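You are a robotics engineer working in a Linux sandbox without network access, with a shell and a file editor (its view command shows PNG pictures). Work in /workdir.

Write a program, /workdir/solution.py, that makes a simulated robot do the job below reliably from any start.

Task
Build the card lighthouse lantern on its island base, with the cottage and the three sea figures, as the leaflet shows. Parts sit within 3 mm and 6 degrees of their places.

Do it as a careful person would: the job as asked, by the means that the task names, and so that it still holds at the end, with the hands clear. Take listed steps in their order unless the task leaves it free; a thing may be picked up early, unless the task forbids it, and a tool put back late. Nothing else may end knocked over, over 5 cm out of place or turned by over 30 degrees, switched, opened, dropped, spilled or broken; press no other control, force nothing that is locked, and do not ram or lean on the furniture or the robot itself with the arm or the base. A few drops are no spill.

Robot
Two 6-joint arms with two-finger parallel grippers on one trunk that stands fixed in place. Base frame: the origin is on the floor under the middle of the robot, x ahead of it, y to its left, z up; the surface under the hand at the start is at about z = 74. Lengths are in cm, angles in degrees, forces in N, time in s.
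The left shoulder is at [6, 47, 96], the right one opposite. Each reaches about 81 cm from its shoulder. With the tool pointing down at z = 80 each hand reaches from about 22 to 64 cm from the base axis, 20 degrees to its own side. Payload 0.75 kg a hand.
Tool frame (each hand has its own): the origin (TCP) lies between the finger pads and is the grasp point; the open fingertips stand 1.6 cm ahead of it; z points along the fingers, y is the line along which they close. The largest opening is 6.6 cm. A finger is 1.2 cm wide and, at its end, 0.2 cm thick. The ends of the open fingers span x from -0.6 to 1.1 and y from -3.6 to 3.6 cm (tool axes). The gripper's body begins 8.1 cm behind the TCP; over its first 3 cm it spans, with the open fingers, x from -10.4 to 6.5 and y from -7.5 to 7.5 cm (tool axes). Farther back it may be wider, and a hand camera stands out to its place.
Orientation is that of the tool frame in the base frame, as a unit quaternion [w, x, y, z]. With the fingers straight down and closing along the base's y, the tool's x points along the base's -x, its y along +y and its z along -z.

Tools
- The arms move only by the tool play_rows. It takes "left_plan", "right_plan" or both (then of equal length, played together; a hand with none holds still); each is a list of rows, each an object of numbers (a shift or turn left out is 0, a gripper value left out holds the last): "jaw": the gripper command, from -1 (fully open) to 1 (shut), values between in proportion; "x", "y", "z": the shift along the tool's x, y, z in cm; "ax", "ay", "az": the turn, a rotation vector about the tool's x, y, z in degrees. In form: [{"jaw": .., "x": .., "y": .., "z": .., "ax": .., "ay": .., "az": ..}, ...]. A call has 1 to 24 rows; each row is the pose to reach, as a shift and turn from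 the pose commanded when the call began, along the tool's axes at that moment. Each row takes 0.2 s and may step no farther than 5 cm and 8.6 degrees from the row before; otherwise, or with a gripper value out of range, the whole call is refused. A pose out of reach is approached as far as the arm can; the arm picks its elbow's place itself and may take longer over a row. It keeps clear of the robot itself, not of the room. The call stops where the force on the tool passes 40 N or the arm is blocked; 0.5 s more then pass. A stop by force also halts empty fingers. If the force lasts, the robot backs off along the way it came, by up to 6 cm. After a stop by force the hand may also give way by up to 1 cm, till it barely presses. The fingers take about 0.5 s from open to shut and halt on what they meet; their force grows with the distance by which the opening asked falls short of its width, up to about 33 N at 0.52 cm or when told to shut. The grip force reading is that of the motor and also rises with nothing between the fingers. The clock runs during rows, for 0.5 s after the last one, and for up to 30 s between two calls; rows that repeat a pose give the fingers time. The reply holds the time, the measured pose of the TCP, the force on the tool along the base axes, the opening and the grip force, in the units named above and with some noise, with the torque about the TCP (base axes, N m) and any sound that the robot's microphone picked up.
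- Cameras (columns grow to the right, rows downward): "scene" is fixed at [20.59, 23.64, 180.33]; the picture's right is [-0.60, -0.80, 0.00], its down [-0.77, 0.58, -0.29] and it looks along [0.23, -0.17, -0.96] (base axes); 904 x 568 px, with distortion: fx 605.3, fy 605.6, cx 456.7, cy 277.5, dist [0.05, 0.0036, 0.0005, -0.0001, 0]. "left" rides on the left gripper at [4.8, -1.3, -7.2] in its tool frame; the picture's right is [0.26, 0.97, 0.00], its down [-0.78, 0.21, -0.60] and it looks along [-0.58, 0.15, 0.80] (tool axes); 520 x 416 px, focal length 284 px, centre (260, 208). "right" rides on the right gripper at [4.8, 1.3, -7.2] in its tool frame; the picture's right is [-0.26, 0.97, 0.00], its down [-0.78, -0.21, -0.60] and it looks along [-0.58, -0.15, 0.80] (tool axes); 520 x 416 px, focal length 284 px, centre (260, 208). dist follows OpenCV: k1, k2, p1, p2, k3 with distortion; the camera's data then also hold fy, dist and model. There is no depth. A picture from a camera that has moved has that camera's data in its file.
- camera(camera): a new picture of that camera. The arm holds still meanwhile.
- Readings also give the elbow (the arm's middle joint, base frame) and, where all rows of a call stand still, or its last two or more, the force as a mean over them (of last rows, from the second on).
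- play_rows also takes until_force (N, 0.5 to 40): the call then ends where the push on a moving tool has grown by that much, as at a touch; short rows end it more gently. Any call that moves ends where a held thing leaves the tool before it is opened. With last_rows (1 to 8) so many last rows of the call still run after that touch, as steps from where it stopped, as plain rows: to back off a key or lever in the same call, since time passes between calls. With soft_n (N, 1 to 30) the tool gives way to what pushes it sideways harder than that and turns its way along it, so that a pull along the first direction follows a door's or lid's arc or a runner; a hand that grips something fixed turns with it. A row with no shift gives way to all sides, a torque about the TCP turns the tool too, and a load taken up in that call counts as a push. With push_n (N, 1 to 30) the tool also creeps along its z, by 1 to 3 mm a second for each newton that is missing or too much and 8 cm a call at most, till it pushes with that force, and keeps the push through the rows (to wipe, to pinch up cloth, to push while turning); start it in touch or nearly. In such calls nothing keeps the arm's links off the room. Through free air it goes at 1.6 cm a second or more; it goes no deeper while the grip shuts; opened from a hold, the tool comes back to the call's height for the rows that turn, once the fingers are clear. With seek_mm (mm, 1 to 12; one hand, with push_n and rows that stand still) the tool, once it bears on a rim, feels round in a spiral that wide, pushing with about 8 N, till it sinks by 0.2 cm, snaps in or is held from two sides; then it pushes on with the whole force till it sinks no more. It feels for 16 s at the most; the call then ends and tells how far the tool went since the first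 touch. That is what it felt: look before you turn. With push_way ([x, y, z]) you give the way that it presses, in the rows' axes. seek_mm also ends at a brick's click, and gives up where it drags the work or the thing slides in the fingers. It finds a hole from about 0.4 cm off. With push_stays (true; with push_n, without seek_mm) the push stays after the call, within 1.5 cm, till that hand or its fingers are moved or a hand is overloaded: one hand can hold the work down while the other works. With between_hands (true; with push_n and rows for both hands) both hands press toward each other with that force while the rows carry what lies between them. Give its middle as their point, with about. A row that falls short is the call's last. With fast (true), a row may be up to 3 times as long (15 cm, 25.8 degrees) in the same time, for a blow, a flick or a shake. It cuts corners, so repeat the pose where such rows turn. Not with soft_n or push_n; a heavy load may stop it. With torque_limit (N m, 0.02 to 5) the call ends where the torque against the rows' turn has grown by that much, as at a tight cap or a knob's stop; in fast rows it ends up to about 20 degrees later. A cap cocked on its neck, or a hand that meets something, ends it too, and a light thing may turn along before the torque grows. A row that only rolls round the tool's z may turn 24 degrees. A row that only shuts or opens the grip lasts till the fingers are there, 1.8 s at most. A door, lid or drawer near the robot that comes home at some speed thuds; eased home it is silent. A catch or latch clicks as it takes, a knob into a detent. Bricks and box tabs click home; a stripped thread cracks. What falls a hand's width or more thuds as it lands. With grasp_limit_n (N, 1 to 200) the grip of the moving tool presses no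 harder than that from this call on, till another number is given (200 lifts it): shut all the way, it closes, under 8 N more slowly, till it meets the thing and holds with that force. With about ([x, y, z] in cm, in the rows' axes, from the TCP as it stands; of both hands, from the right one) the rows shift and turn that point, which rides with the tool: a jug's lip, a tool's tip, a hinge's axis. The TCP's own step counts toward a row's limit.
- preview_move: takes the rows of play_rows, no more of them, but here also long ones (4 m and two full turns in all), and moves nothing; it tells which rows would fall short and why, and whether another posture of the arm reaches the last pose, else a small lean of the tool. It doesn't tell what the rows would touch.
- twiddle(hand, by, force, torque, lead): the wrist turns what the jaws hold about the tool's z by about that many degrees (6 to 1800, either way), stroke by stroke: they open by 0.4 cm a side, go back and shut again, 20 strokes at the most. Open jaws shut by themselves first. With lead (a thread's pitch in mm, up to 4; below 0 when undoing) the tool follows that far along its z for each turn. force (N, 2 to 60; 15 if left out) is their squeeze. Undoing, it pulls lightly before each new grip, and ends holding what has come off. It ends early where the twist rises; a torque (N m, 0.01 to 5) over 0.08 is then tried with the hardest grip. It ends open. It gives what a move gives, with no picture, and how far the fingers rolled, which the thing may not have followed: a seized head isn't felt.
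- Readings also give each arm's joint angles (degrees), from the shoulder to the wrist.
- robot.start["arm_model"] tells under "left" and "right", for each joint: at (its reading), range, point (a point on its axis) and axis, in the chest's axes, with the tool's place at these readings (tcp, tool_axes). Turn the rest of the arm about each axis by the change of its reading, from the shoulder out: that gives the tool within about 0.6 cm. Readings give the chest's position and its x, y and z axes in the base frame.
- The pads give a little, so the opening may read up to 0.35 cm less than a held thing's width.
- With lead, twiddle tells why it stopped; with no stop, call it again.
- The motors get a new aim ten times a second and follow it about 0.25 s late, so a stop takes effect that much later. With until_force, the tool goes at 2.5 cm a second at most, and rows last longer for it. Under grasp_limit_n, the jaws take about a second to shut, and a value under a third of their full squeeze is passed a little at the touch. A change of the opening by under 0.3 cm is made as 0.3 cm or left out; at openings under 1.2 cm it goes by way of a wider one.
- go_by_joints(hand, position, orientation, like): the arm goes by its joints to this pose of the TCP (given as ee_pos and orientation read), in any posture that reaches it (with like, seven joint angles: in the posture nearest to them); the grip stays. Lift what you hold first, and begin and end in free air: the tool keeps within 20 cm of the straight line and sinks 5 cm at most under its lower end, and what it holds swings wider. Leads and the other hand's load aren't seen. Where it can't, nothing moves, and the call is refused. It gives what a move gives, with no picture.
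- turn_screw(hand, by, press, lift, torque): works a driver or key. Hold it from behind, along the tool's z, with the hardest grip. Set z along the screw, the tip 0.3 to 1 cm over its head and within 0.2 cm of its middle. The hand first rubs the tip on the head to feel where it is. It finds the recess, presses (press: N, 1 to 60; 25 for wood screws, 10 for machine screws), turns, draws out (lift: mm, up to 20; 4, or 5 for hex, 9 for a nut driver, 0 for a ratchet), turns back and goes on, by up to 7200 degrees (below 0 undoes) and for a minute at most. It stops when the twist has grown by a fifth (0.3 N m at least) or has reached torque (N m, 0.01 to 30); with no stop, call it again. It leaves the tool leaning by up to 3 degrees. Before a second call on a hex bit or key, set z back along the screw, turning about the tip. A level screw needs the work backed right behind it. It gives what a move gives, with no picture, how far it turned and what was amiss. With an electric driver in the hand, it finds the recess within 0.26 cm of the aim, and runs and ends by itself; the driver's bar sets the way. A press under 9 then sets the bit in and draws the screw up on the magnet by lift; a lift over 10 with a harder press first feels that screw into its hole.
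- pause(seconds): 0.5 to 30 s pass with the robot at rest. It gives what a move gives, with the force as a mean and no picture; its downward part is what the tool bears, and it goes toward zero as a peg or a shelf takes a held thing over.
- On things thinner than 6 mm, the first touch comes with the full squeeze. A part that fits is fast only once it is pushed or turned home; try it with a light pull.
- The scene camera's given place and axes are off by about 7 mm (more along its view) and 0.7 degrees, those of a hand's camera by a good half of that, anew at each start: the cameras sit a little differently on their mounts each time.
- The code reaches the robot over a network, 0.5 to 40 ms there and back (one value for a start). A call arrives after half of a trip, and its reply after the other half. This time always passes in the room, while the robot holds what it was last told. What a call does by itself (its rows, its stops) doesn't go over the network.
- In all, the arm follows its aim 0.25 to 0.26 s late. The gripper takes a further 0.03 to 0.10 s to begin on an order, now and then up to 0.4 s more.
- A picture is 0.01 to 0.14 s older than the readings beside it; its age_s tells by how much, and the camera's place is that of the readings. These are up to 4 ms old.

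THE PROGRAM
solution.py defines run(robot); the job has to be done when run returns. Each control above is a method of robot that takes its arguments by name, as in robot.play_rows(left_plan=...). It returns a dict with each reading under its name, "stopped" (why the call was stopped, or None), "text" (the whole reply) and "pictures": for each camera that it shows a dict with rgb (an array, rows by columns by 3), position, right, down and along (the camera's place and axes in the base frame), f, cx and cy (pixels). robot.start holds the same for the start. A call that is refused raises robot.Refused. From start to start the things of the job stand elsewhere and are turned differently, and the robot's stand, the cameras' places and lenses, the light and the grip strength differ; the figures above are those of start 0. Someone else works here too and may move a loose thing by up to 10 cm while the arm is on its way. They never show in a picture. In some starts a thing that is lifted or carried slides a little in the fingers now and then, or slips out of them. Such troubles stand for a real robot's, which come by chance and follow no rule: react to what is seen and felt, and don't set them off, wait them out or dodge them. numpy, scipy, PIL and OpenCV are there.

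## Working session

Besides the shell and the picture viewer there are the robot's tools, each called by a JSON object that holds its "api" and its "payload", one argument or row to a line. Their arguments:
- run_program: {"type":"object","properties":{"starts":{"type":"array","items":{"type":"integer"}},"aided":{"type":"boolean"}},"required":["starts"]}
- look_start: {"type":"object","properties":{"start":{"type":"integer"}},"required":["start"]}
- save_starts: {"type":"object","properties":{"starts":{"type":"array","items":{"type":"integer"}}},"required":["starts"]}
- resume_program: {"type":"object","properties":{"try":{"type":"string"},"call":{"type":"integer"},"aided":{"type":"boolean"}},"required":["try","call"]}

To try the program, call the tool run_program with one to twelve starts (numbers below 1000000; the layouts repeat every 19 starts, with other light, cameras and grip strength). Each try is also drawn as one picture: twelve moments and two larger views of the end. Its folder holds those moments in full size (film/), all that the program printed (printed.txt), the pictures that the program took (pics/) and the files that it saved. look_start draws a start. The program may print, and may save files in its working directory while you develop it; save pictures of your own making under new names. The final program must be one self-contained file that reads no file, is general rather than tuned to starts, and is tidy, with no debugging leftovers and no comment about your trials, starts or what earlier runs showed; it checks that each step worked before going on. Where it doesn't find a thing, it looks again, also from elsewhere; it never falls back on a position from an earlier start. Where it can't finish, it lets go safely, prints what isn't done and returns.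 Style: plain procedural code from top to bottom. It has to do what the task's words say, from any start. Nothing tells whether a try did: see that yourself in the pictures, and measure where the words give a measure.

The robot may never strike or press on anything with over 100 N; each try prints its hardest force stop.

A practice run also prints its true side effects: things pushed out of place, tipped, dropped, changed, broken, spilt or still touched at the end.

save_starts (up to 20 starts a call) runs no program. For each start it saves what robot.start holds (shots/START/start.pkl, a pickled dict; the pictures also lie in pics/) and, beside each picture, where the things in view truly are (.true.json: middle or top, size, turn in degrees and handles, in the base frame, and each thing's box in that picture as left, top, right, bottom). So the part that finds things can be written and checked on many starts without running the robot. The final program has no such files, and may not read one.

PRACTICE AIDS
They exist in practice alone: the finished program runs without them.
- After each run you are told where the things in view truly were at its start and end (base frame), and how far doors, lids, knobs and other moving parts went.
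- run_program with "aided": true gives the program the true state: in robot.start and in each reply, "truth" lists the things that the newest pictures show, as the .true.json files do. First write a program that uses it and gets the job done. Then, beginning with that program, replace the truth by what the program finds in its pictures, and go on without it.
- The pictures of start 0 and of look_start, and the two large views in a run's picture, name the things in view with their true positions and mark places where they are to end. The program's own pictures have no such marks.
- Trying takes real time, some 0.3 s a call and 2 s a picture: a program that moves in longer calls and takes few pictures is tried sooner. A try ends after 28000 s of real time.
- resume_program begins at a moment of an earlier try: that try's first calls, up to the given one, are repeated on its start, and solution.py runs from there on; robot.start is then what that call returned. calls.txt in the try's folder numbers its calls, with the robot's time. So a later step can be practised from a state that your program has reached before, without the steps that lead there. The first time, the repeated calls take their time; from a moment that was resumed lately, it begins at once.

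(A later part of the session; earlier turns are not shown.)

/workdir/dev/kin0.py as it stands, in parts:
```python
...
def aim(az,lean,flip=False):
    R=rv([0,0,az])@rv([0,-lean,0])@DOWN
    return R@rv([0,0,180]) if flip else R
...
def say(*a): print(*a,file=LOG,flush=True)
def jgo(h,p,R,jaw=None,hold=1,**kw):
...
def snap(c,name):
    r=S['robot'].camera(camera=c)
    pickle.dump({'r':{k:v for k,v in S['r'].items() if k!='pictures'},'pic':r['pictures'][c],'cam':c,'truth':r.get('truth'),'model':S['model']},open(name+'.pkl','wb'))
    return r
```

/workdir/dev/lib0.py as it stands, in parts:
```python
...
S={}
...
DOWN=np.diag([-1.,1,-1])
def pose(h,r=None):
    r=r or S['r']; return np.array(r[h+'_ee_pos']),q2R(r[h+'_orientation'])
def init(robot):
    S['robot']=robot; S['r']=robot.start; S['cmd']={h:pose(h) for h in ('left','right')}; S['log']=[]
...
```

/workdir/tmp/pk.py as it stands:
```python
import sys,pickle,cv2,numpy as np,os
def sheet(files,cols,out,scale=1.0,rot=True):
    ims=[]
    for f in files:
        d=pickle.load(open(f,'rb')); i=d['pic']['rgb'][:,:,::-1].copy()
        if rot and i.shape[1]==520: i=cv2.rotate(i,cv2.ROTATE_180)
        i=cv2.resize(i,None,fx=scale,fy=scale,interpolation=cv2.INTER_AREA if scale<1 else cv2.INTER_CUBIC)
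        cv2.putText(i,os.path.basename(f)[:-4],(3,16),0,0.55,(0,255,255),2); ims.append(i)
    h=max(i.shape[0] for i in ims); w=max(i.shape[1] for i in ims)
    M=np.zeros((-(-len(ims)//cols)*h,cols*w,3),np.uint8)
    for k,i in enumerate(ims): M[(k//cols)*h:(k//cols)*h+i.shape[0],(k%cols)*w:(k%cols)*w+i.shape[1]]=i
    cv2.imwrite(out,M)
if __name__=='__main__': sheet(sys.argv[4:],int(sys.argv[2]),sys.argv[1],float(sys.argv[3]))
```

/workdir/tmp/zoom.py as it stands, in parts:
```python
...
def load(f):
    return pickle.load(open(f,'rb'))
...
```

View /workdir/tmp/a.png

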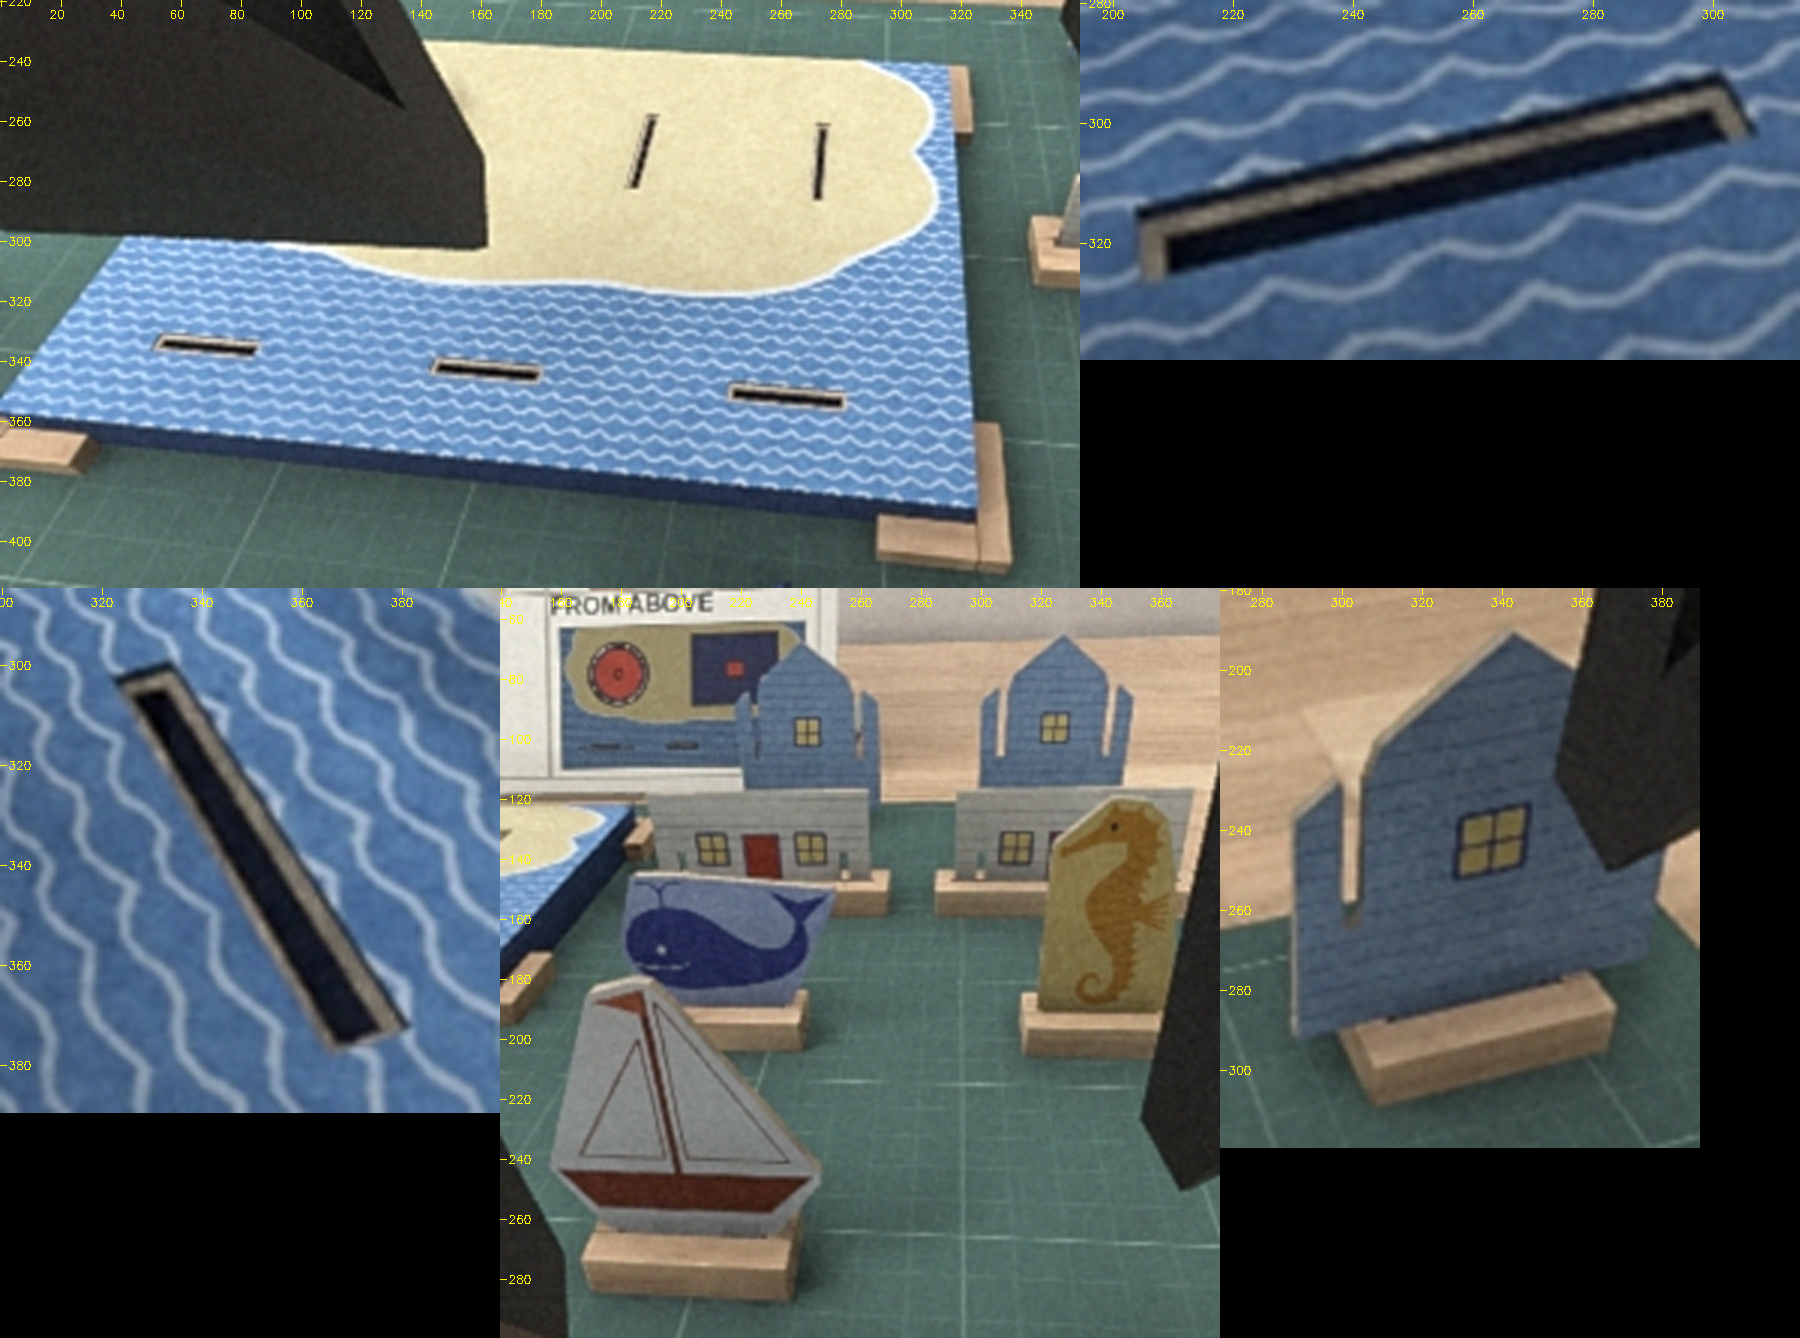

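```bash
cd /workdir && cat > tmp/sfm.py <<'E'
import sys,glob,pickle,cv2,numpy as np,itertools
from scipy.spatial.transform import Rotation as Rot
from scipy.optimize import least_squares
from scipy.sparse import lil_matrix
np.set_printoptions(precision=2,suppress=True,linewidth=160)
d=sys.argv[1]
files=sorted(glob.glob(d+'/v*.pkl')); D=[pickle.load(open(f,'rb')) for f in files]
def cam(p): return np.array(p['position'],float),Rot.from_matrix(np.array([p['right'],p['down'],p['along']]).T).as_matrix()
af=cv2.AffineFeature_create(cv2.SIFT_create(contrastThreshold=0.02),maxTilt=2)
F=[]
for x in D:
    im=x['pic']['rgb']; g=cv2.cvtColor(im,cv2.COLOR_RGB2GRAY)
    dark=(cv2.GaussianBlur(im,(0,0),2).max(2)<75).astype(np.uint8)
    dark=cv2.dilate(cv2.morphologyEx(dark,cv2.MORPH_OPEN,np.ones((15,15))),np.ones((15,15)))
    k,de=af.detectAndCompute(g,(1-dark)*255)
    pt=np.array([a.pt for a in k])-0.25
    o=np.argsort([-a.response for a in k])[:5000]
    F.append((pt[o],de[o]))
print([len(f[0]) for f in F])
f=283.9;c=np.array([259.5,207.5]);K=np.array([[f,0,c[0]],[0,f,c[1]],[0,0,1]])
C=[cam(x['pic']) for x in D]
def rays(i,pt): 
    v=np.c_[(pt-c)/f,np.ones(len(pt))]@C[i][1].T; return v/np.linalg.norm(v,axis=1)[:,None]
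M=[]
for i,j in itertools.combinations(range(len(D)),2):
    if np.linalg.norm(C[i][0]-C[j][0])>32: continue
    a,b=F[i][1],F[j][1]
    ra,rb=rays(i,F[i][0]),rays(j,F[j][0])
    d2=(a*a).sum(1)[:,None]+(b*b).sum(1)[None]-2*a@b.T
    m=d2.argmin(1); best=d2[np.arange(len(a)),m]
    far=np.linalg.norm(F[j][0][m][:,None]-F[j][0][None],axis=2)>5
    sec=np.where(far,d2,1e9).min(1)
    ok=best<0.55*sec
    pa,pb=F[i][0][ok],F[j][0][m[ok]]
    if len(pa)<20: continue
    _,u=np.unique(np.round(pa/3),axis=0,return_index=True); pa,pb=pa[u],pb[u]
    if len(pa)<15: continue
    E,inl=cv2.findEssentialMat(pa,pb,K,cv2.USAC_MAGSAC,0.999,1.0)
    if inl is None or inl.sum()<15: continue
    inl=inl.ravel()>0; pa,pb=pa[inl],pb[inl]
    s=np.random.permutation(len(pa))[:80]
    M.append((i,j,pa[s],pb[s]))
print(len(M))
pickle.dump((files,C,M),open(d+'/matches.pk','wb'))
E
time python3 tmp/sfm.py runs/004_start0
cat > tmp/ba.py <<'E'
import sys,pickle,numpy as np
from scipy.spatial.transform import Rotation as Rot
from scipy.optimize import least_squares
from scipy.sparse import lil_matrix
np.set_printoptions(precision=2,suppress=True,linewidth=160)
d=sys.argv[1]
files,C,M=pickle.load(open(d+'/matches.pk','rb'))
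f=283.9;c=np.array([259.5,207.5]);n=len(C)
I=np.concatenate([[m[0]]*len(m[2]) for m in M]);J=np.concatenate([[m[1]]*len(m[2]) for m in M])
h=lambda p:np.c_[(p-c)/f,np.ones(len(p))]
A=h(np.vstack([m[2] for m in M]));B=h(np.vstack([m[3] for m in M]))
P0=np.array([x[0] for x in C]);R0=np.array([x[1] for x in C])
def un(x):
    x=x.reshape(n,6); return P0+x[:,:3],Rot.from_rotvec(np.radians(x[:,3:])).as_matrix()@R0
def res(x):
    P,R=un(x); a=np.einsum('nij,nj->ni',R[I],A); b=np.einsum('nij,nj->ni',R[J],B); t=P[J]-P[I]
    la=np.cross(b,t); lb=np.cross(t,a); e=(a*la).sum(1)
    la=np.einsum('nji,nj->ni',R[I],la)[:,:2]; lb=np.einsum('nji,nj->ni',R[J],lb)[:,:2]
    return e/np.sqrt((la**2).sum(1)+(lb**2).sum(1)+1e-6)*f
x=np.zeros(n*6); W=np.tile([1/1.,1/1.,1/1.,1/4,1/4,1/4],n)*.5
for s in [20,10,5,3,2,1,1,.7,.7,.5,.5,.5,.5,.5,.5,.5]:
  for _ in range(2):
    r=res(x); Jm=np.zeros((len(r),n*6),np.float32)
    for k in range(n*6):
        y=x.copy(); y[k]+=1e-4; Jm[:,k]=(res(y)-r)/1e-4
    w=1/(1+(r/s)**2)/max(s,1)**2
    Jm=Jm.astype(float)
    x-=np.linalg.solve(Jm.T@(Jm*w[:,None])+np.diag(W**2),Jm.T@(w*r)+W**2*x)
r=res(x); print(len(r),np.median(abs(r)))
P,R=un(x)
for i in range(n): 
    s=(I==i)|(J==i); print(files[i][-7:],x.reshape(n,6)[i],s.sum(),(abs(r[s])<1).sum())
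pickle.dump({files[i]:(P[i],R[i]) for i in range(n)},open(d+'/ba.pk','wb'))
g=abs(r)<.6
a=np.einsum('nij,nj->ni',R[I],A)[g]; b=np.einsum('nij,nj->ni',R[J],B)[g]; t=(P[J]-P[I])[g]
nn=np.cross(a,b); s=(np.cross(t,b)*nn).sum(1)/(nn*nn).sum(1); X=P[I][g]+a*s[:,None]
good=(np.linalg.norm(nn,axis=1)>.2)&(s>0)&(s<45)
np.save(d+'/pts.npy',X[good])
E
time python3 tmp/ba.py runs/004_start0
```

```text
[5000, 5000, 5000, 5000, 5000, 5000, 5000, 5000, 5000, 5000, 3138, 5000, 5000, 3614, 4597, 4312, 5000, 5000, 5000, 5000, 4527, 5000, 5000, 5000, 5000, 5000, 5000, 5000, 2984, 1153, 5000, 4129, 4006, 3769, 2823, 5000, 5000, 5000, 5000, 5000, 5000, 3907, 3727]
547
Still running in the background as job /tmp/bash_jobs.1000/e15a41449be3 (pid 1299).
real	8m53.619s
user	8m22.759s
sys	1m57.921s
```

```bash
cd /workdir; cat /tmp/bash_jobs.1000/e15a41449be3/stdout | tail -50; cat /tmp/bash_jobs.1000/e15a41449be3/stderr; cat /tmp/bash_jobs.1000/e15a41449be3/rc; ps aux | grep ba.py | head -3
```

```text
[5000, 5000, 5000, 5000, 5000, 5000, 5000, 5000, 5000, 5000, 3138, 5000, 5000, 3614, 4597, 4312, 5000, 5000, 5000, 5000, 4527, 5000, 5000, 5000, 5000, 5000, 5000, 5000, 2984, 1153, 5000, 4129, 4006, 3769, 2823, 5000, 5000, 5000, 5000, 5000, 5000, 3907, 3727]
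547
30021 0.4523603716078318
v00.pkl [ 0.28  0.38 -0.72 -1.89 -0.38  0.29] 2268 1814
v01.pkl [ 0.16  0.55 -0.26 -1.92 -0.1   0.  ] 1993 1525
v02.pkl [ 0.48  0.32  0.02 -2.19 -0.11 -0.25] 1810 1397
v03.pkl [ 0.31  0.52  0.53 -1.97  0.98 -0.  ] 1789 1247
v04.pkl [ 0.62 -0.15 -0.18 -2.31 -0.84 -0.52] 2230 1660
v05.pkl [ 0.64 -0.2   0.28 -2.28  0.15 -0.34] 2157 1665
v06.pkl [-1.19 -1.25  1.09 -1.52 -0.84  1.23] 778 161
v07.pkl [ 1.04 -3.59  0.18 -0.4   1.01  3.09] 774 153
v08.pkl [-0.23 -0.18 -4.34 -0.72 -7.12  2.23] 2067 1435
v09.pkl [ 0.26 -0.37 -0.73 -0.54 -0.66  1.67] 1738 991
v10.pkl [ 0.34 -0.07 -0.39 -0.8  -0.29  1.2 ] 731 397
v11.pkl [-0.28  1.33  0.1  -0.1   0.52  1.24] 1294 1110
v12.pkl [-0.74  1.67  0.15  0.27  0.07  1.4 ] 941 672
v13.pkl [-0.9  -1.64 -1.2   0.93 -4.37  2.88] 974 256
v14.pkl [ 0.3   0.02 -0.67 -0.83  0.17  1.16] 906 505
v15.pkl [ 0.71  0.1  -0.38 -1.57  0.09  0.67] 949 670
v16.pkl [ 0.76  0.07 -0.02 -1.49  0.69  0.53] 1018 738
v17.pkl [ 1.1   0.23 -0.6  -2.16 -0.82  0.36] 1280 1083
v18.pkl [ 0.75  0.51 -0.32 -1.82  0.1   0.59] 1458 1150
v19.pkl [ 0.42  0.66  0.19 -1.76  0.78  0.32] 1748 1261
v20.pkl [-1.2   2.11 -1.18 -3.78 -4.69 -1.93] 724 120
v21.pkl [ 0.18  0.19 -1.59 -0.13 -0.32  0.91] 1359 1162
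v22.pkl [ 0.28  0.42 -1.23 -0.23 -0.4   0.95] 2079 1775
v23.pkl [ 0.37  0.53 -0.71 -0.24 -0.32  1.  ] 2061 1721
v24.pkl [ 0.47  0.12 -0.77 -0.35 -1.27  1.28] 2047 1617
v25.pkl [ 1.74  1.63 -0.99 -4.35  0.55 -5.12] 842 209
v26.pkl [ 0.25  0.33 -0.45 -0.53  0.33  0.75] 1833 1576
v27.pkl [ 0.48  0.3  -0.14 -0.75  0.58  0.47] 1553 1204
v28.pkl [ 0.35  0.54  0.95 -0.02  4.05  0.42] 532 315
v29.pkl [  1.31  -0.64  -2.63 -17.35 -14.21 -25.76] 91 13
v30.pkl [ 0.59  0.25 -1.26 -0.32 -0.83  0.98] 1882 1675
v31.pkl [-0.07 -0.39  0.46  0.08  1.89  2.45] 947 764
v32.pkl [ 0.69  0.21 -0.67 -0.44  0.5   1.03] 769 569
v33.pkl [ 1.05 -0.33  1.36 -0.07  3.15  1.96] 1006 734
v34.pkl [-0.54  2.09  3.51 -1.86  5.88  0.78] 454 98
v35.pkl [ 0.92  0.14 -1.36  0.09 -0.57  1.19] 1709 1427
v36.pkl [ 0.44 -0.07 -1.17 -0.16 -0.42  0.99] 1880 1501
v37.pkl [ 0.48 -0.04 -1.28 -0.24 -0.55  0.93] 1802 1501
v38.pkl [ 0.46 -0.03 -1.29 -0.22 -0.59  0.92] 1853 1534
v39.pkl [ 0.45 -0.03 -1.29 -0.19 -0.62  0.89] 1848 1523
v40.pkl [ 0.43 -0.07 -1.26 -0.16 -0.61  0.98] 1550 1069
v41.pkl [ 0.38  0.07 -1.28 -0.4  -0.77  0.76] 1174 623
v42.pkl [ 0.4   0.13 -1.27 -0.62 -0.7   0.71] 1144 578

real	8m53.619s
user	8m22.759s
sys	1m57.921s

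real	1m6.977s
user	1m8.823s
sys	0m2.592s
0
agent     1450  0.0  0.0   4320  2636 ?        S    08:18   0:00 grep ba.py
```

```bash
cd /workdir && cat > tmp/ortho.py <<'E'
import pickle,numpy as np,cv2
from scipy.spatial.transform import Rotation as Rot
np.set_printoptions(precision=2,suppress=True,linewidth=160)
def rect(im,P,R,o,u,v,W,H,ppc,f=283.9):
    X,Y=np.meshgrid((np.arange(int(W*ppc))+.5)/ppc,(np.arange(int(H*ppc))+.5)/ppc)
    Q=(np.array(o)+X[...,None]*np.array(u)+Y[...,None]*np.array(v)-P)@R
    z=np.maximum(Q[...,2],1e-3)
    return cv2.remap(im,(Q[...,0]/z*f+259.5).astype('f4'),(Q[...,1]/z*f+207.5).astype('f4'),cv2.INTER_CUBIC)
def ticks(c,a0,da,b0,db,W,H,ppc,every=1):
    for k in range(0,int(W)+1,every):
        X=int(k*ppc); cv2.line(c,(X,0),(X,8),(0,255,255),1); cv2.putText(c,f'{a0+da*k:g}',(X-8,20),0,.38,(0,255,255),1)
    for k in range(0,int(H)+1,every):
        Y=int(k*ppc); cv2.line(c,(0,Y),(8,Y),(0,255,255),1); cv2.putText(c,f'{b0+db*k:g}',(10,Y+4),0,.38,(0,255,255),1)
    return c
E
python3 - <<'E'
import sys; sys.path.insert(0,'tmp')
from ortho import *
d='runs/004_start0/'
X=np.load(d+'pts.npy'); B=pickle.load(open(d+'ba.pk','rb'))
def plane(P,t=.1):
    best=None
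    for _ in range(3000):
        a,b,c=P[np.random.choice(len(P),3,replace=False)]; n=np.cross(b-a,c-a); n/=np.linalg.norm(n)+1e-9
        i=abs((P-a)@n)<t
        if best is None or i.sum()>best.sum(): best=i
    Q=P[best]; m=Q.mean(0); n=np.linalg.svd(Q-m,full_matrices=False)[2][2]; return m,n*np.sign(n[2]),best.sum(),len(P)
m,n,a,b=plane(X[(X[:,0]>48)&(X[:,0]<62)&(abs(X[:,1]-2)<11)]); print('base',m,n*100,a,b)
print('leaf',plane(X[(X[:,0]>66)&(X[:,2]>77)]))
Q=X[(X[:,0]<46)&(X[:,0]>33)&(abs(X[:,1])<30)]; print('mat',plane(Q))
u=np.cross(n,[-1,0,0]); u/=np.linalg.norm(u); v=np.cross(u,n)
o=m+u*(m[1]-16)+v*(m[0]-64)
ims=[]
for k in (0,21,22,1):
    f=d+f'v{k:02d}.pkl'; im=pickle.load(open(f,'rb'))['pic']['rgb'][:,:,::-1]
    ims.append(ticks(rect(im,*B[f],o,u,v,28,19,32),16,-1,64,-1,28,19,32))
cv2.imwrite('tmp/a.png',np.vstack([np.hstack(ims[:2]),np.hstack(ims[2:])]))
E
```

```text
base [52.44 -1.   76.87] [-0.94  0.8  99.99] 66 216
leaf (array([69.81,  1.31, 82.73]), array([-0.88,  0.  ,  0.48]), np.int64(5332), 11323)
mat (array([44.66,  3.54, 76.52]), array([0.87, 0.01, 0.49]), np.int64(99), 385)
```

View /workdir/tmp/a.png

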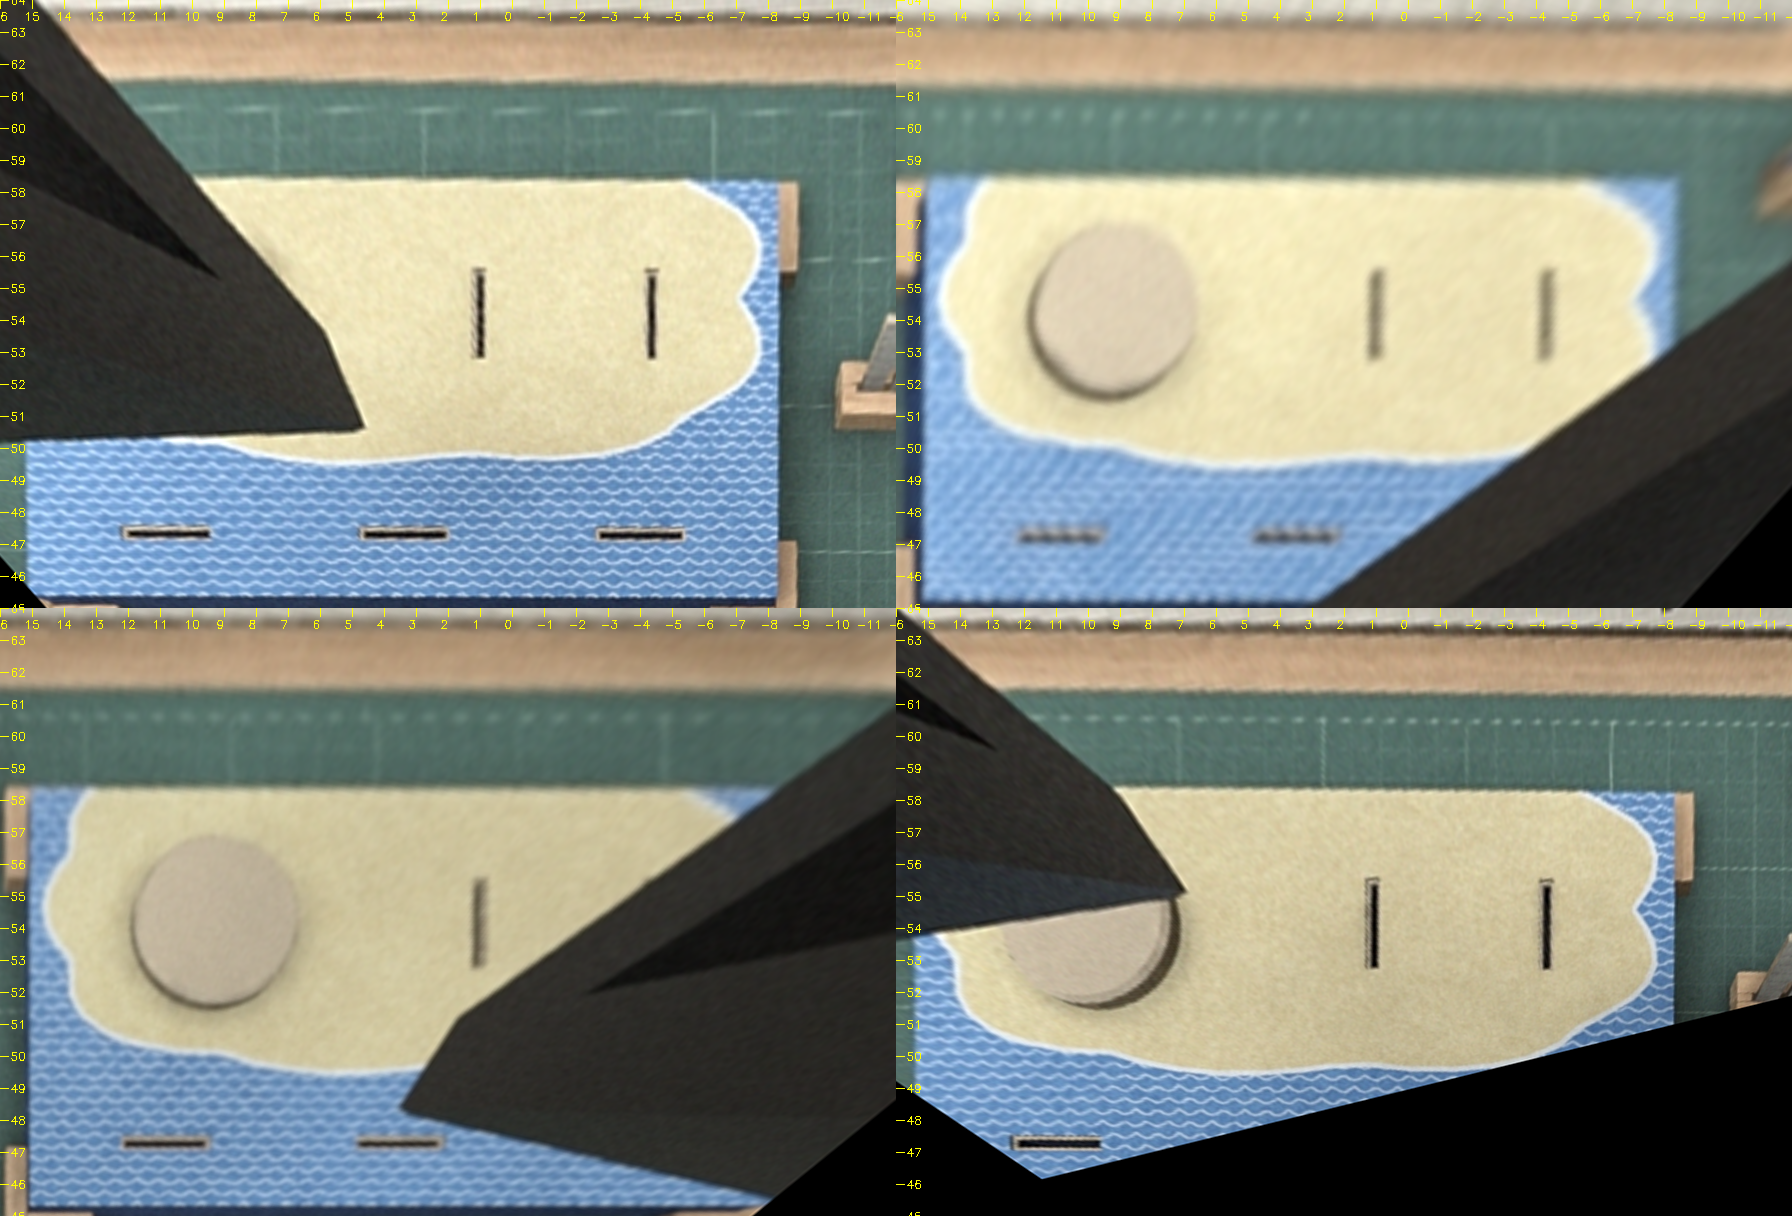

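```bash
cd /workdir
python3 - <<'E'
import pickle,numpy as np
L=pickle.load(open('runs/003_start0/log.pkl','rb'))
for tag,qm,qc,r in L[:3]+L[-22:]: print(tag,r['right_joint angles'],r['right_ee_pos'],r['right_orientation'],r['right_elbow'],r['right_ft_force'])
E
```

```text
gbj [47.5, 35.0, 0.0, 74.7, -26.9, 52.9, 60.5] [49.79, -9.91, 89.65] [0.253, -0.001, 0.967, -0.001] [20.91, -30.7, 117.18] [0.7, 1.2, 1.8]
pause [47.5, 35.1, 0.0, 74.8, -27.2, 52.8, 60.5] [49.8, -9.99, 89.48] [0.253, -0.002, 0.967, -0.003] [21.0, -30.68, 117.09] [-0.2, 0.1, 2.4]
pause [47.4, 35.3, 0.0, 74.9, -27.2, 52.7, 60.5] [49.79, -10.07, 89.24] [0.252, -0.002, 0.968, -0.005] [21.02, -30.7, 116.99] [-0.5, -0.3, 1.5]
j4   1.0 [47.5, 35.5, 0.0, 75.2, -27.4, 53.2, 60.8] [49.67, -10.33, 88.91] [0.249, -0.001, 0.969, -0.011] [21.0, -30.6, 117.01] [0.3, -0.3, 0.8]
j4   2.0 [47.5, 35.5, 0.0, 75.2, -27.6, 54.2, 61.2] [49.54, -10.66, 88.88] [0.245, 0.004, 0.969, -0.018] [21.1, -30.6, 117.0] [-0.5, -0.6, 0.8]
j4   2.2 [47.5, 35.5, 0.0, 75.2, -27.3, 54.6, 60.9] [49.39, -10.76, 88.76] [0.242, 0.003, 0.97, -0.021] [21.1, -30.6, 117.0] [-3.6, -3.6, -0.1]
j4   2.4 [47.5, 35.5, 0.0, 75.2, -27.3, 54.7, 60.8] [49.38, -10.77, 88.76] [0.242, 0.002, 0.97, -0.021] [21.1, -30.6, 117.0] [-4.9, -4.9, -1.0]
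j4   1.5 [47.5, 35.5, 0.0, 75.0, -27.4, 54.7, 61.0] [49.46, -10.74, 88.86] [0.244, 0.003, 0.97, -0.021] [21.1, -30.6, 117.0] [-5.0, -6.0, 0.1]
j4   0.5 [47.5, 35.5, 0.0, 75.0, -27.6, 53.1, 61.0] [49.78, -10.24, 88.98] [0.251, 0.0, 0.968, -0.01] [21.1, -30.6, 117.0] [-2.3, -2.2, 0.7]
j4  -0.5 [47.5, 35.5, 0.0, 75.0, -27.4, 52.4, 60.8] [49.8, -10.0, 89.02] [0.253, -0.002, 0.967, -0.004] [21.1, -30.6, 117.0] [-2.1, -1.7, 0.5]
j4  -1.5 [47.5, 35.5, 0.0, 74.9, -27.3, 51.6, 60.8] [49.95, -9.72, 89.12] [0.256, -0.004, 0.967, 0.003] [21.1, -30.6, 117.0] [-1.9, -1.5, 1.0]
j4  -2.5 [47.5, 35.5, 0.0, 74.9, -27.1, 50.8, 60.4] [50.02, -9.46, 89.15] [0.258, -0.007, 0.966, 0.009] [21.1, -30.6, 117.0] [-4.8, -4.5, 0.5]
j4  -2.7 [47.5, 35.6, 0.0, 74.9, -27.7, 50.0, 61.2] [50.27, -9.28, 89.3] [0.265, -0.004, 0.964, 0.014] [21.11, -30.59, 116.9] [1.3, 2.4, 1.6]
j4   0.0 [47.5, 35.6, 0.0, 75.1, -27.7, 52.7, 61.2] [49.79, -10.18, 88.95] [0.253, 0.0, 0.967, -0.007] [21.11, -30.59, 116.9] [-4.4, -4.8, -0.4]
j5   1.0 [47.5, 35.6, 0.0, 75.0, -27.6, 52.7, 61.9] [49.79, -10.17, 88.94] [0.252, 0.006, 0.968, -0.006] [21.11, -30.59, 116.9] [0.6, 1.2, 0.8]
j5   2.0 [47.5, 35.6, 0.0, 75.1, -27.6, 52.7, 62.9] [49.78, -10.19, 88.93] [0.252, 0.014, 0.968, -0.004] [21.11, -30.59, 116.9] [-2.1, -3.8, 0.1]
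j5   2.2 [47.5, 35.6, 0.0, 75.0, -27.6, 52.8, 62.9] [49.78, -10.19, 88.93] [0.252, 0.015, 0.968, -0.004] [21.11, -30.59, 116.9] [-2.9, -4.3, 0.8]
j5   2.4 [47.5, 35.6, 0.0, 75.0, -27.6, 52.8, 63.4] [49.78, -10.19, 88.93] [0.252, 0.019, 0.968, -0.003] [21.11, -30.59, 116.9] [-0.3, -0.5, 1.4]
j5   1.5 [47.5, 35.6, 0.0, 75.0, -27.6, 52.7, 62.6] [49.8, -10.16, 88.93] [0.252, 0.012, 0.968, -0.004] [21.11, -30.59, 116.9] [1.4, 2.7, 0.9]
j5   0.5 [47.5, 35.6, 0.0, 75.0, -27.5, 52.5, 61.6] [49.78, -10.1, 88.92] [0.252, 0.004, 0.968, -0.004] [21.11, -30.59, 116.9] [-0.4, 0.7, 0.9]
j5  -0.5 [47.5, 35.6, 0.0, 75.0, -27.5, 52.6, 60.3] [49.77, -10.12, 88.91] [0.251, -0.006, 0.968, -0.008] [21.11, -30.59, 116.9] [-1.6, -1.7, 0.5]
j5  -1.5 [47.5, 35.6, 0.0, 75.0, -27.5, 52.6, 59.9] [49.77, -10.13, 88.9] [0.251, -0.01, 0.968, -0.008] [21.11, -30.59, 116.9] [-1.4, -1.1, 1.2]
j5  -2.5 [47.5, 35.6, 0.0, 75.0, -27.4, 52.7, 58.6] [49.75, -10.15, 88.89] [0.251, -0.02, 0.968, -0.012] [21.11, -30.59, 116.9] [-1.0, -0.9, -0.1]
j5  -2.7 [47.5, 35.6, 0.0, 75.0, -27.5, 52.7, 58.4] [49.76, -10.15, 88.89] [0.251, -0.023, 0.968, -0.013] [21.11, -30.59, 116.9] [0.0, -0.5, 0.4]
j5   0.0 [47.5, 35.6, 0.0, 75.0, -27.5, 52.8, 60.5] [49.75, -10.16, 88.89] [0.25, -0.005, 0.968, -0.009] [21.11, -30.59, 116.9] [-1.3, -2.4, -0.8]
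```

```bash
cd /workdir && cat dev/lib0.py dev/kin0.py > solution.py; cat >> solution.py <<'E'
def run(robot):
    init(robot); S['model']=robot.start['arm_model']
    T={}
    for t in robot.start['truth']: T.setdefault(t['name'],t)
    say({k:v['centre'] for k,v in T.items()})
    h='left'
    jgo('right',[30,-30,100],DOWN)
    for jaw in (-1,1):
        for az in (15,-75,-165):
            jgo(h,[38,42,93],aim(az,0),jaw=jaw,hold=4); snap('scene',f'g{jaw}_{az}')
        jgo(h,[38,42,93],aim(-75,0))
    jgo(h,[38,30,95],aim(-30,0),jaw=-1,hold=3)
    jgo('right',[38,-2,100],aim(90,55))
    for k,(n,dz,az) in enumerate((('narrow tower drum',.4,-50),('tower gallery',.9,-30),('battery tea light',.3,-30),('lantern glazing',1,-30),('lantern dome',-.3,-30))):
        c=np.array(T[n]['centre'])+[0,0,dz+.3]
        jgo(h,c+[0,0,10],aim(az,0),jaw=-1); jgo(h,c+[0,0,4],aim(az,0)); snap(h,f'p{k}a')
        jgo(h,c,aim(az,0),step=1); snap(h,f'p{k}b')
        jgo(h,c,aim(az,0),jaw=1,hold=7,grasp_limit_n=10); snap(h,f'p{k}c')
        jgo(h,c+[0,0,14],aim(az,0))
        jgo(h,[38,10,101],aim(-90,55)); snap('right',f'p{k}d')
        jgo(h,[38,8,101],aim(-90,90)); snap('right',f'p{k}e')
        jgo(h,[38,12,98],aim(-90,0)); snap('right',f'p{k}f')
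        jgo(h,c+[0,0,12],aim(az,0)); jgo(h,c,aim(az,0),step=1); jgo(h,c,aim(az,0),jaw=-1,hold=3); jgo(h,c+[0,0,12],aim(az,0))
    jgo(h,[38,6,98],aim(-90,55))
    h='right'
    for k,(c,le) in enumerate((([60.5,-30.5,81.6],20),([53,-30.4,79],10),([45,-30.5,81],0),([45,-21.2,79.4],0),([37,-22.1,81],0))):
        c=np.array(c); R=aim(90,le)
        jgo(h,c+[0,0,12],R,jaw=0); jgo(h,c+[0,0,3],R); snap(h,f'c{k}a')
        jgo(h,c,R,step=1); snap(h,f'c{k}b')
        jgo(h,c,R,jaw=1,hold=7,grasp_limit_n=200); snap(h,f'c{k}c')
        jgo(h,c+[0,0,4],R,step=1); jgo(h,c+[0,0,14],R);  snap(h,f'c{k}d')
        jgo(h,[38,-7,101],aim(0,le)); snap('left',f'c{k}e')
        jgo(h,[38,-7,101],aim(50,le)); snap('left',f'c{k}f')
        jgo(h,[38,-25,95],R);jgo(h,[28+6*k,-46,82],R); jgo(h,[28+6*k,-46,82],R,jaw=-1,hold=3); jgo(h,[28+6*k,-46,92],R)
E
```

```text
(no output)
```

{"api": "run_program", "payload": {
  "starts": [14],
  "aided": true
}}

```text
start 14: the program ran to its end; ended at 299 s after 198 calls; force stops 0; side effects: none; picture: runs/005_start14/film.png
truly, at the start (base frame, cm): widest tower drum middle [60.1, 16.2, 76.5], turned 164.0 degrees; wide tower drum middle [54.5, 39.8, 75.6], turned 10.0 degrees; medium tower drum middle [41.5, 37.1, 75.6], turned 4.0 degrees; narrow tower drum middle [40.5, 6.6, 76.5], turned 151.0 degrees; narrowest tower drum middle [71.8, 30.3, 75.6], turned 115.0 degrees; tower gallery middle [31.6, 37.3, 75.0], turned -112.0 degrees; battery tea light middle [53.0, 15.9, 76.4], turned -40.0 degrees; lantern glazing middle [52.8, 24.7, 76.9], turned 101.0 degrees; lantern dome middle [43.2, 19.7, 76.8], turned -100.0 degrees; cottage gable middle [60.5, -21.0, 78.5], turned -90.0 degrees; cottage gable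 middle [60.5, -30.5, 78.5], turned -90.0 degrees; cottage wall middle [53.0, -20.4, 76.9], turned -90.0 degrees; cottage wall middle [53.0, -30.4, 76.9], turned -90.0 degrees; cottage roof middle [35.9, -10.5, 77.4], turned -120.0 degrees; whale figure middle [45.0, -21.1, 77.2], turned -90.0 degrees; seahorse figure middle [45.0, -30.5, 78.1], turned -90.0 degrees
truly, at the end (base frame, cm): widest tower drum middle [60.0, 16.1, 76.5], turned 164.0 degrees; wide tower drum middle [54.5, 39.8, 75.6], turned 10.0 degrees; medium tower drum middle [41.5, 37.1, 75.6], turned 4.0 degrees; narrow tower drum middle [40.8, 6.7, 76.5], turned 151.0 degrees; narrowest tower drum middle [71.8, 30.3, 75.6], turned 115.0 degrees; tower gallery middle [31.6, 37.3, 75.0], turned -111.0 degrees; battery tea light middle [53.0, 15.9, 76.4], turned -40.0 degrees; lantern glazing middle [52.8, 24.7, 76.9], turned 101.0 degrees; lantern dome middle [43.3, 19.8, 76.8], turned -101.0 degrees; cottage gable middle [60.3, -21.1, 78.5], turned -90.0 degrees; cottage gable middle [32.1, -45.0, 74.1], turned -90.0 degrees; cottage wall middle [52.8, -20.5, 76.9], turned -90.0 degrees; cottage wall middle [36.5, -45.6, 74.2], turned -90.0 degrees; cottage roof middle [35.7, -10.5, 77.4], turned -120.0 degrees; whale figure middle [49.0, -41.9, 74.1], turned -14.0 degrees; seahorse figure middle [40.0, -40.8, 75.6], turned 90.0 degrees
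```

```bash
cd /workdir && d=$(ls -d runs/* | tail -1); echo $d; grep -v "stop None" $d/log.txt | cut -c1-300; python3 tmp/pk.py tmp/a.png 5 0.7 $d/p?[bcdef].pkl;  python3 tmp/pk.py tmp/b.png 5 0.7 $d/c?[bcdef].pkl; awk '{print $NF, $(NF-1)}' $d/log.txt | uniq | tr '\n' ';' | cut -c1-1200
```

```text
runs/005_start14
{'widest tower drum': [60.1, 16.2, 76.5], 'wide tower drum': [54.5, 39.8, 75.6], 'medium tower drum': [41.5, 37.1, 75.6], 'narrow tower drum': [40.5, 6.6, 76.5], 'narrowest tower drum': [71.8, 30.3, 75.6], 'tower gallery': [31.6, 37.3, 75.0], 'battery tea light': [53.0, 15.9, 76.4], 'lantern glazing
78.1]} -30.5,;0.1 6.6;0.0 6.6;0.1 6.6;26.0 0.0;25.7 0.0;25.9 0.0;25.3 0.0;0.1 6.59;0.1 6.6;0.0 6.59;0.1 6.59;8.7 4.44;8.4 4.43;8.7 4.43;8.0 4.43;8.4 4.43;8.3 4.43;8.1 4.43;0.0 6.6;0.1 6.6;0.0 6.6;9.3 5.45;8.6 5.45;9.2 5.45;9.0 5.45;9.1 5.45;9.2 5.45;9.1 5.45;0.1 6.6;0.0 6.6;0.1 6.6;8.8 2.29;8.4 2.29;9.1 2.29;8.9 2.29;8.7 2.29;8.8 2.29;0.1 6.6;0.0 6.6;0.1 6.6;9.3 3.9;9.6 3.9;9.1 3.9;8.3 3.9;8.9 3.89;9.3 3.89;8.8 3.89;0.1 6.59;0.0 6.59;0.1 6.59;0.0 6.59;7.8 4.46;8.0 4.46;7.8 4.46;7.7 4.46;8.0 4.46;8.3 4.46;0.0 6.6;0.1 6.6;0.0 3.3;0.1 3.3;33.0 0.09;33.1 0.08;32.8 0.08;32.9 0.08;33.4 0.08;32.8 0.08;0.0 6.58;0.1 3.28;0.0 3.28;33.4 0.08;32.5 0.08;33.3 0.08;32.9 0.08;32.8 0.08;33.1 0.08;0.0 6.59;0.1 6.59;0.0 3.29;0.1 3.29;33.1 0.1;32.6 0.08;33.1 0.08;32.7 0.08;33.2 0.08;33.0 0.08;32.4 0.08;0.1 6.58;0.0 3.28;0.1 3.28;32.9 0.09;32.7 0.08;32.9 0.08;33.0 0.08;33.3 0.08;33.1 0.08;32.9 0.08;0.0 6.59;0.1 3.29;32.7 0.1;32.6 0.08;32.8 0.08;33.1 0.08;32.9 0.08;32.8 0.08;32.6 0.08;0.0 6.56;0.1 6.56;
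```

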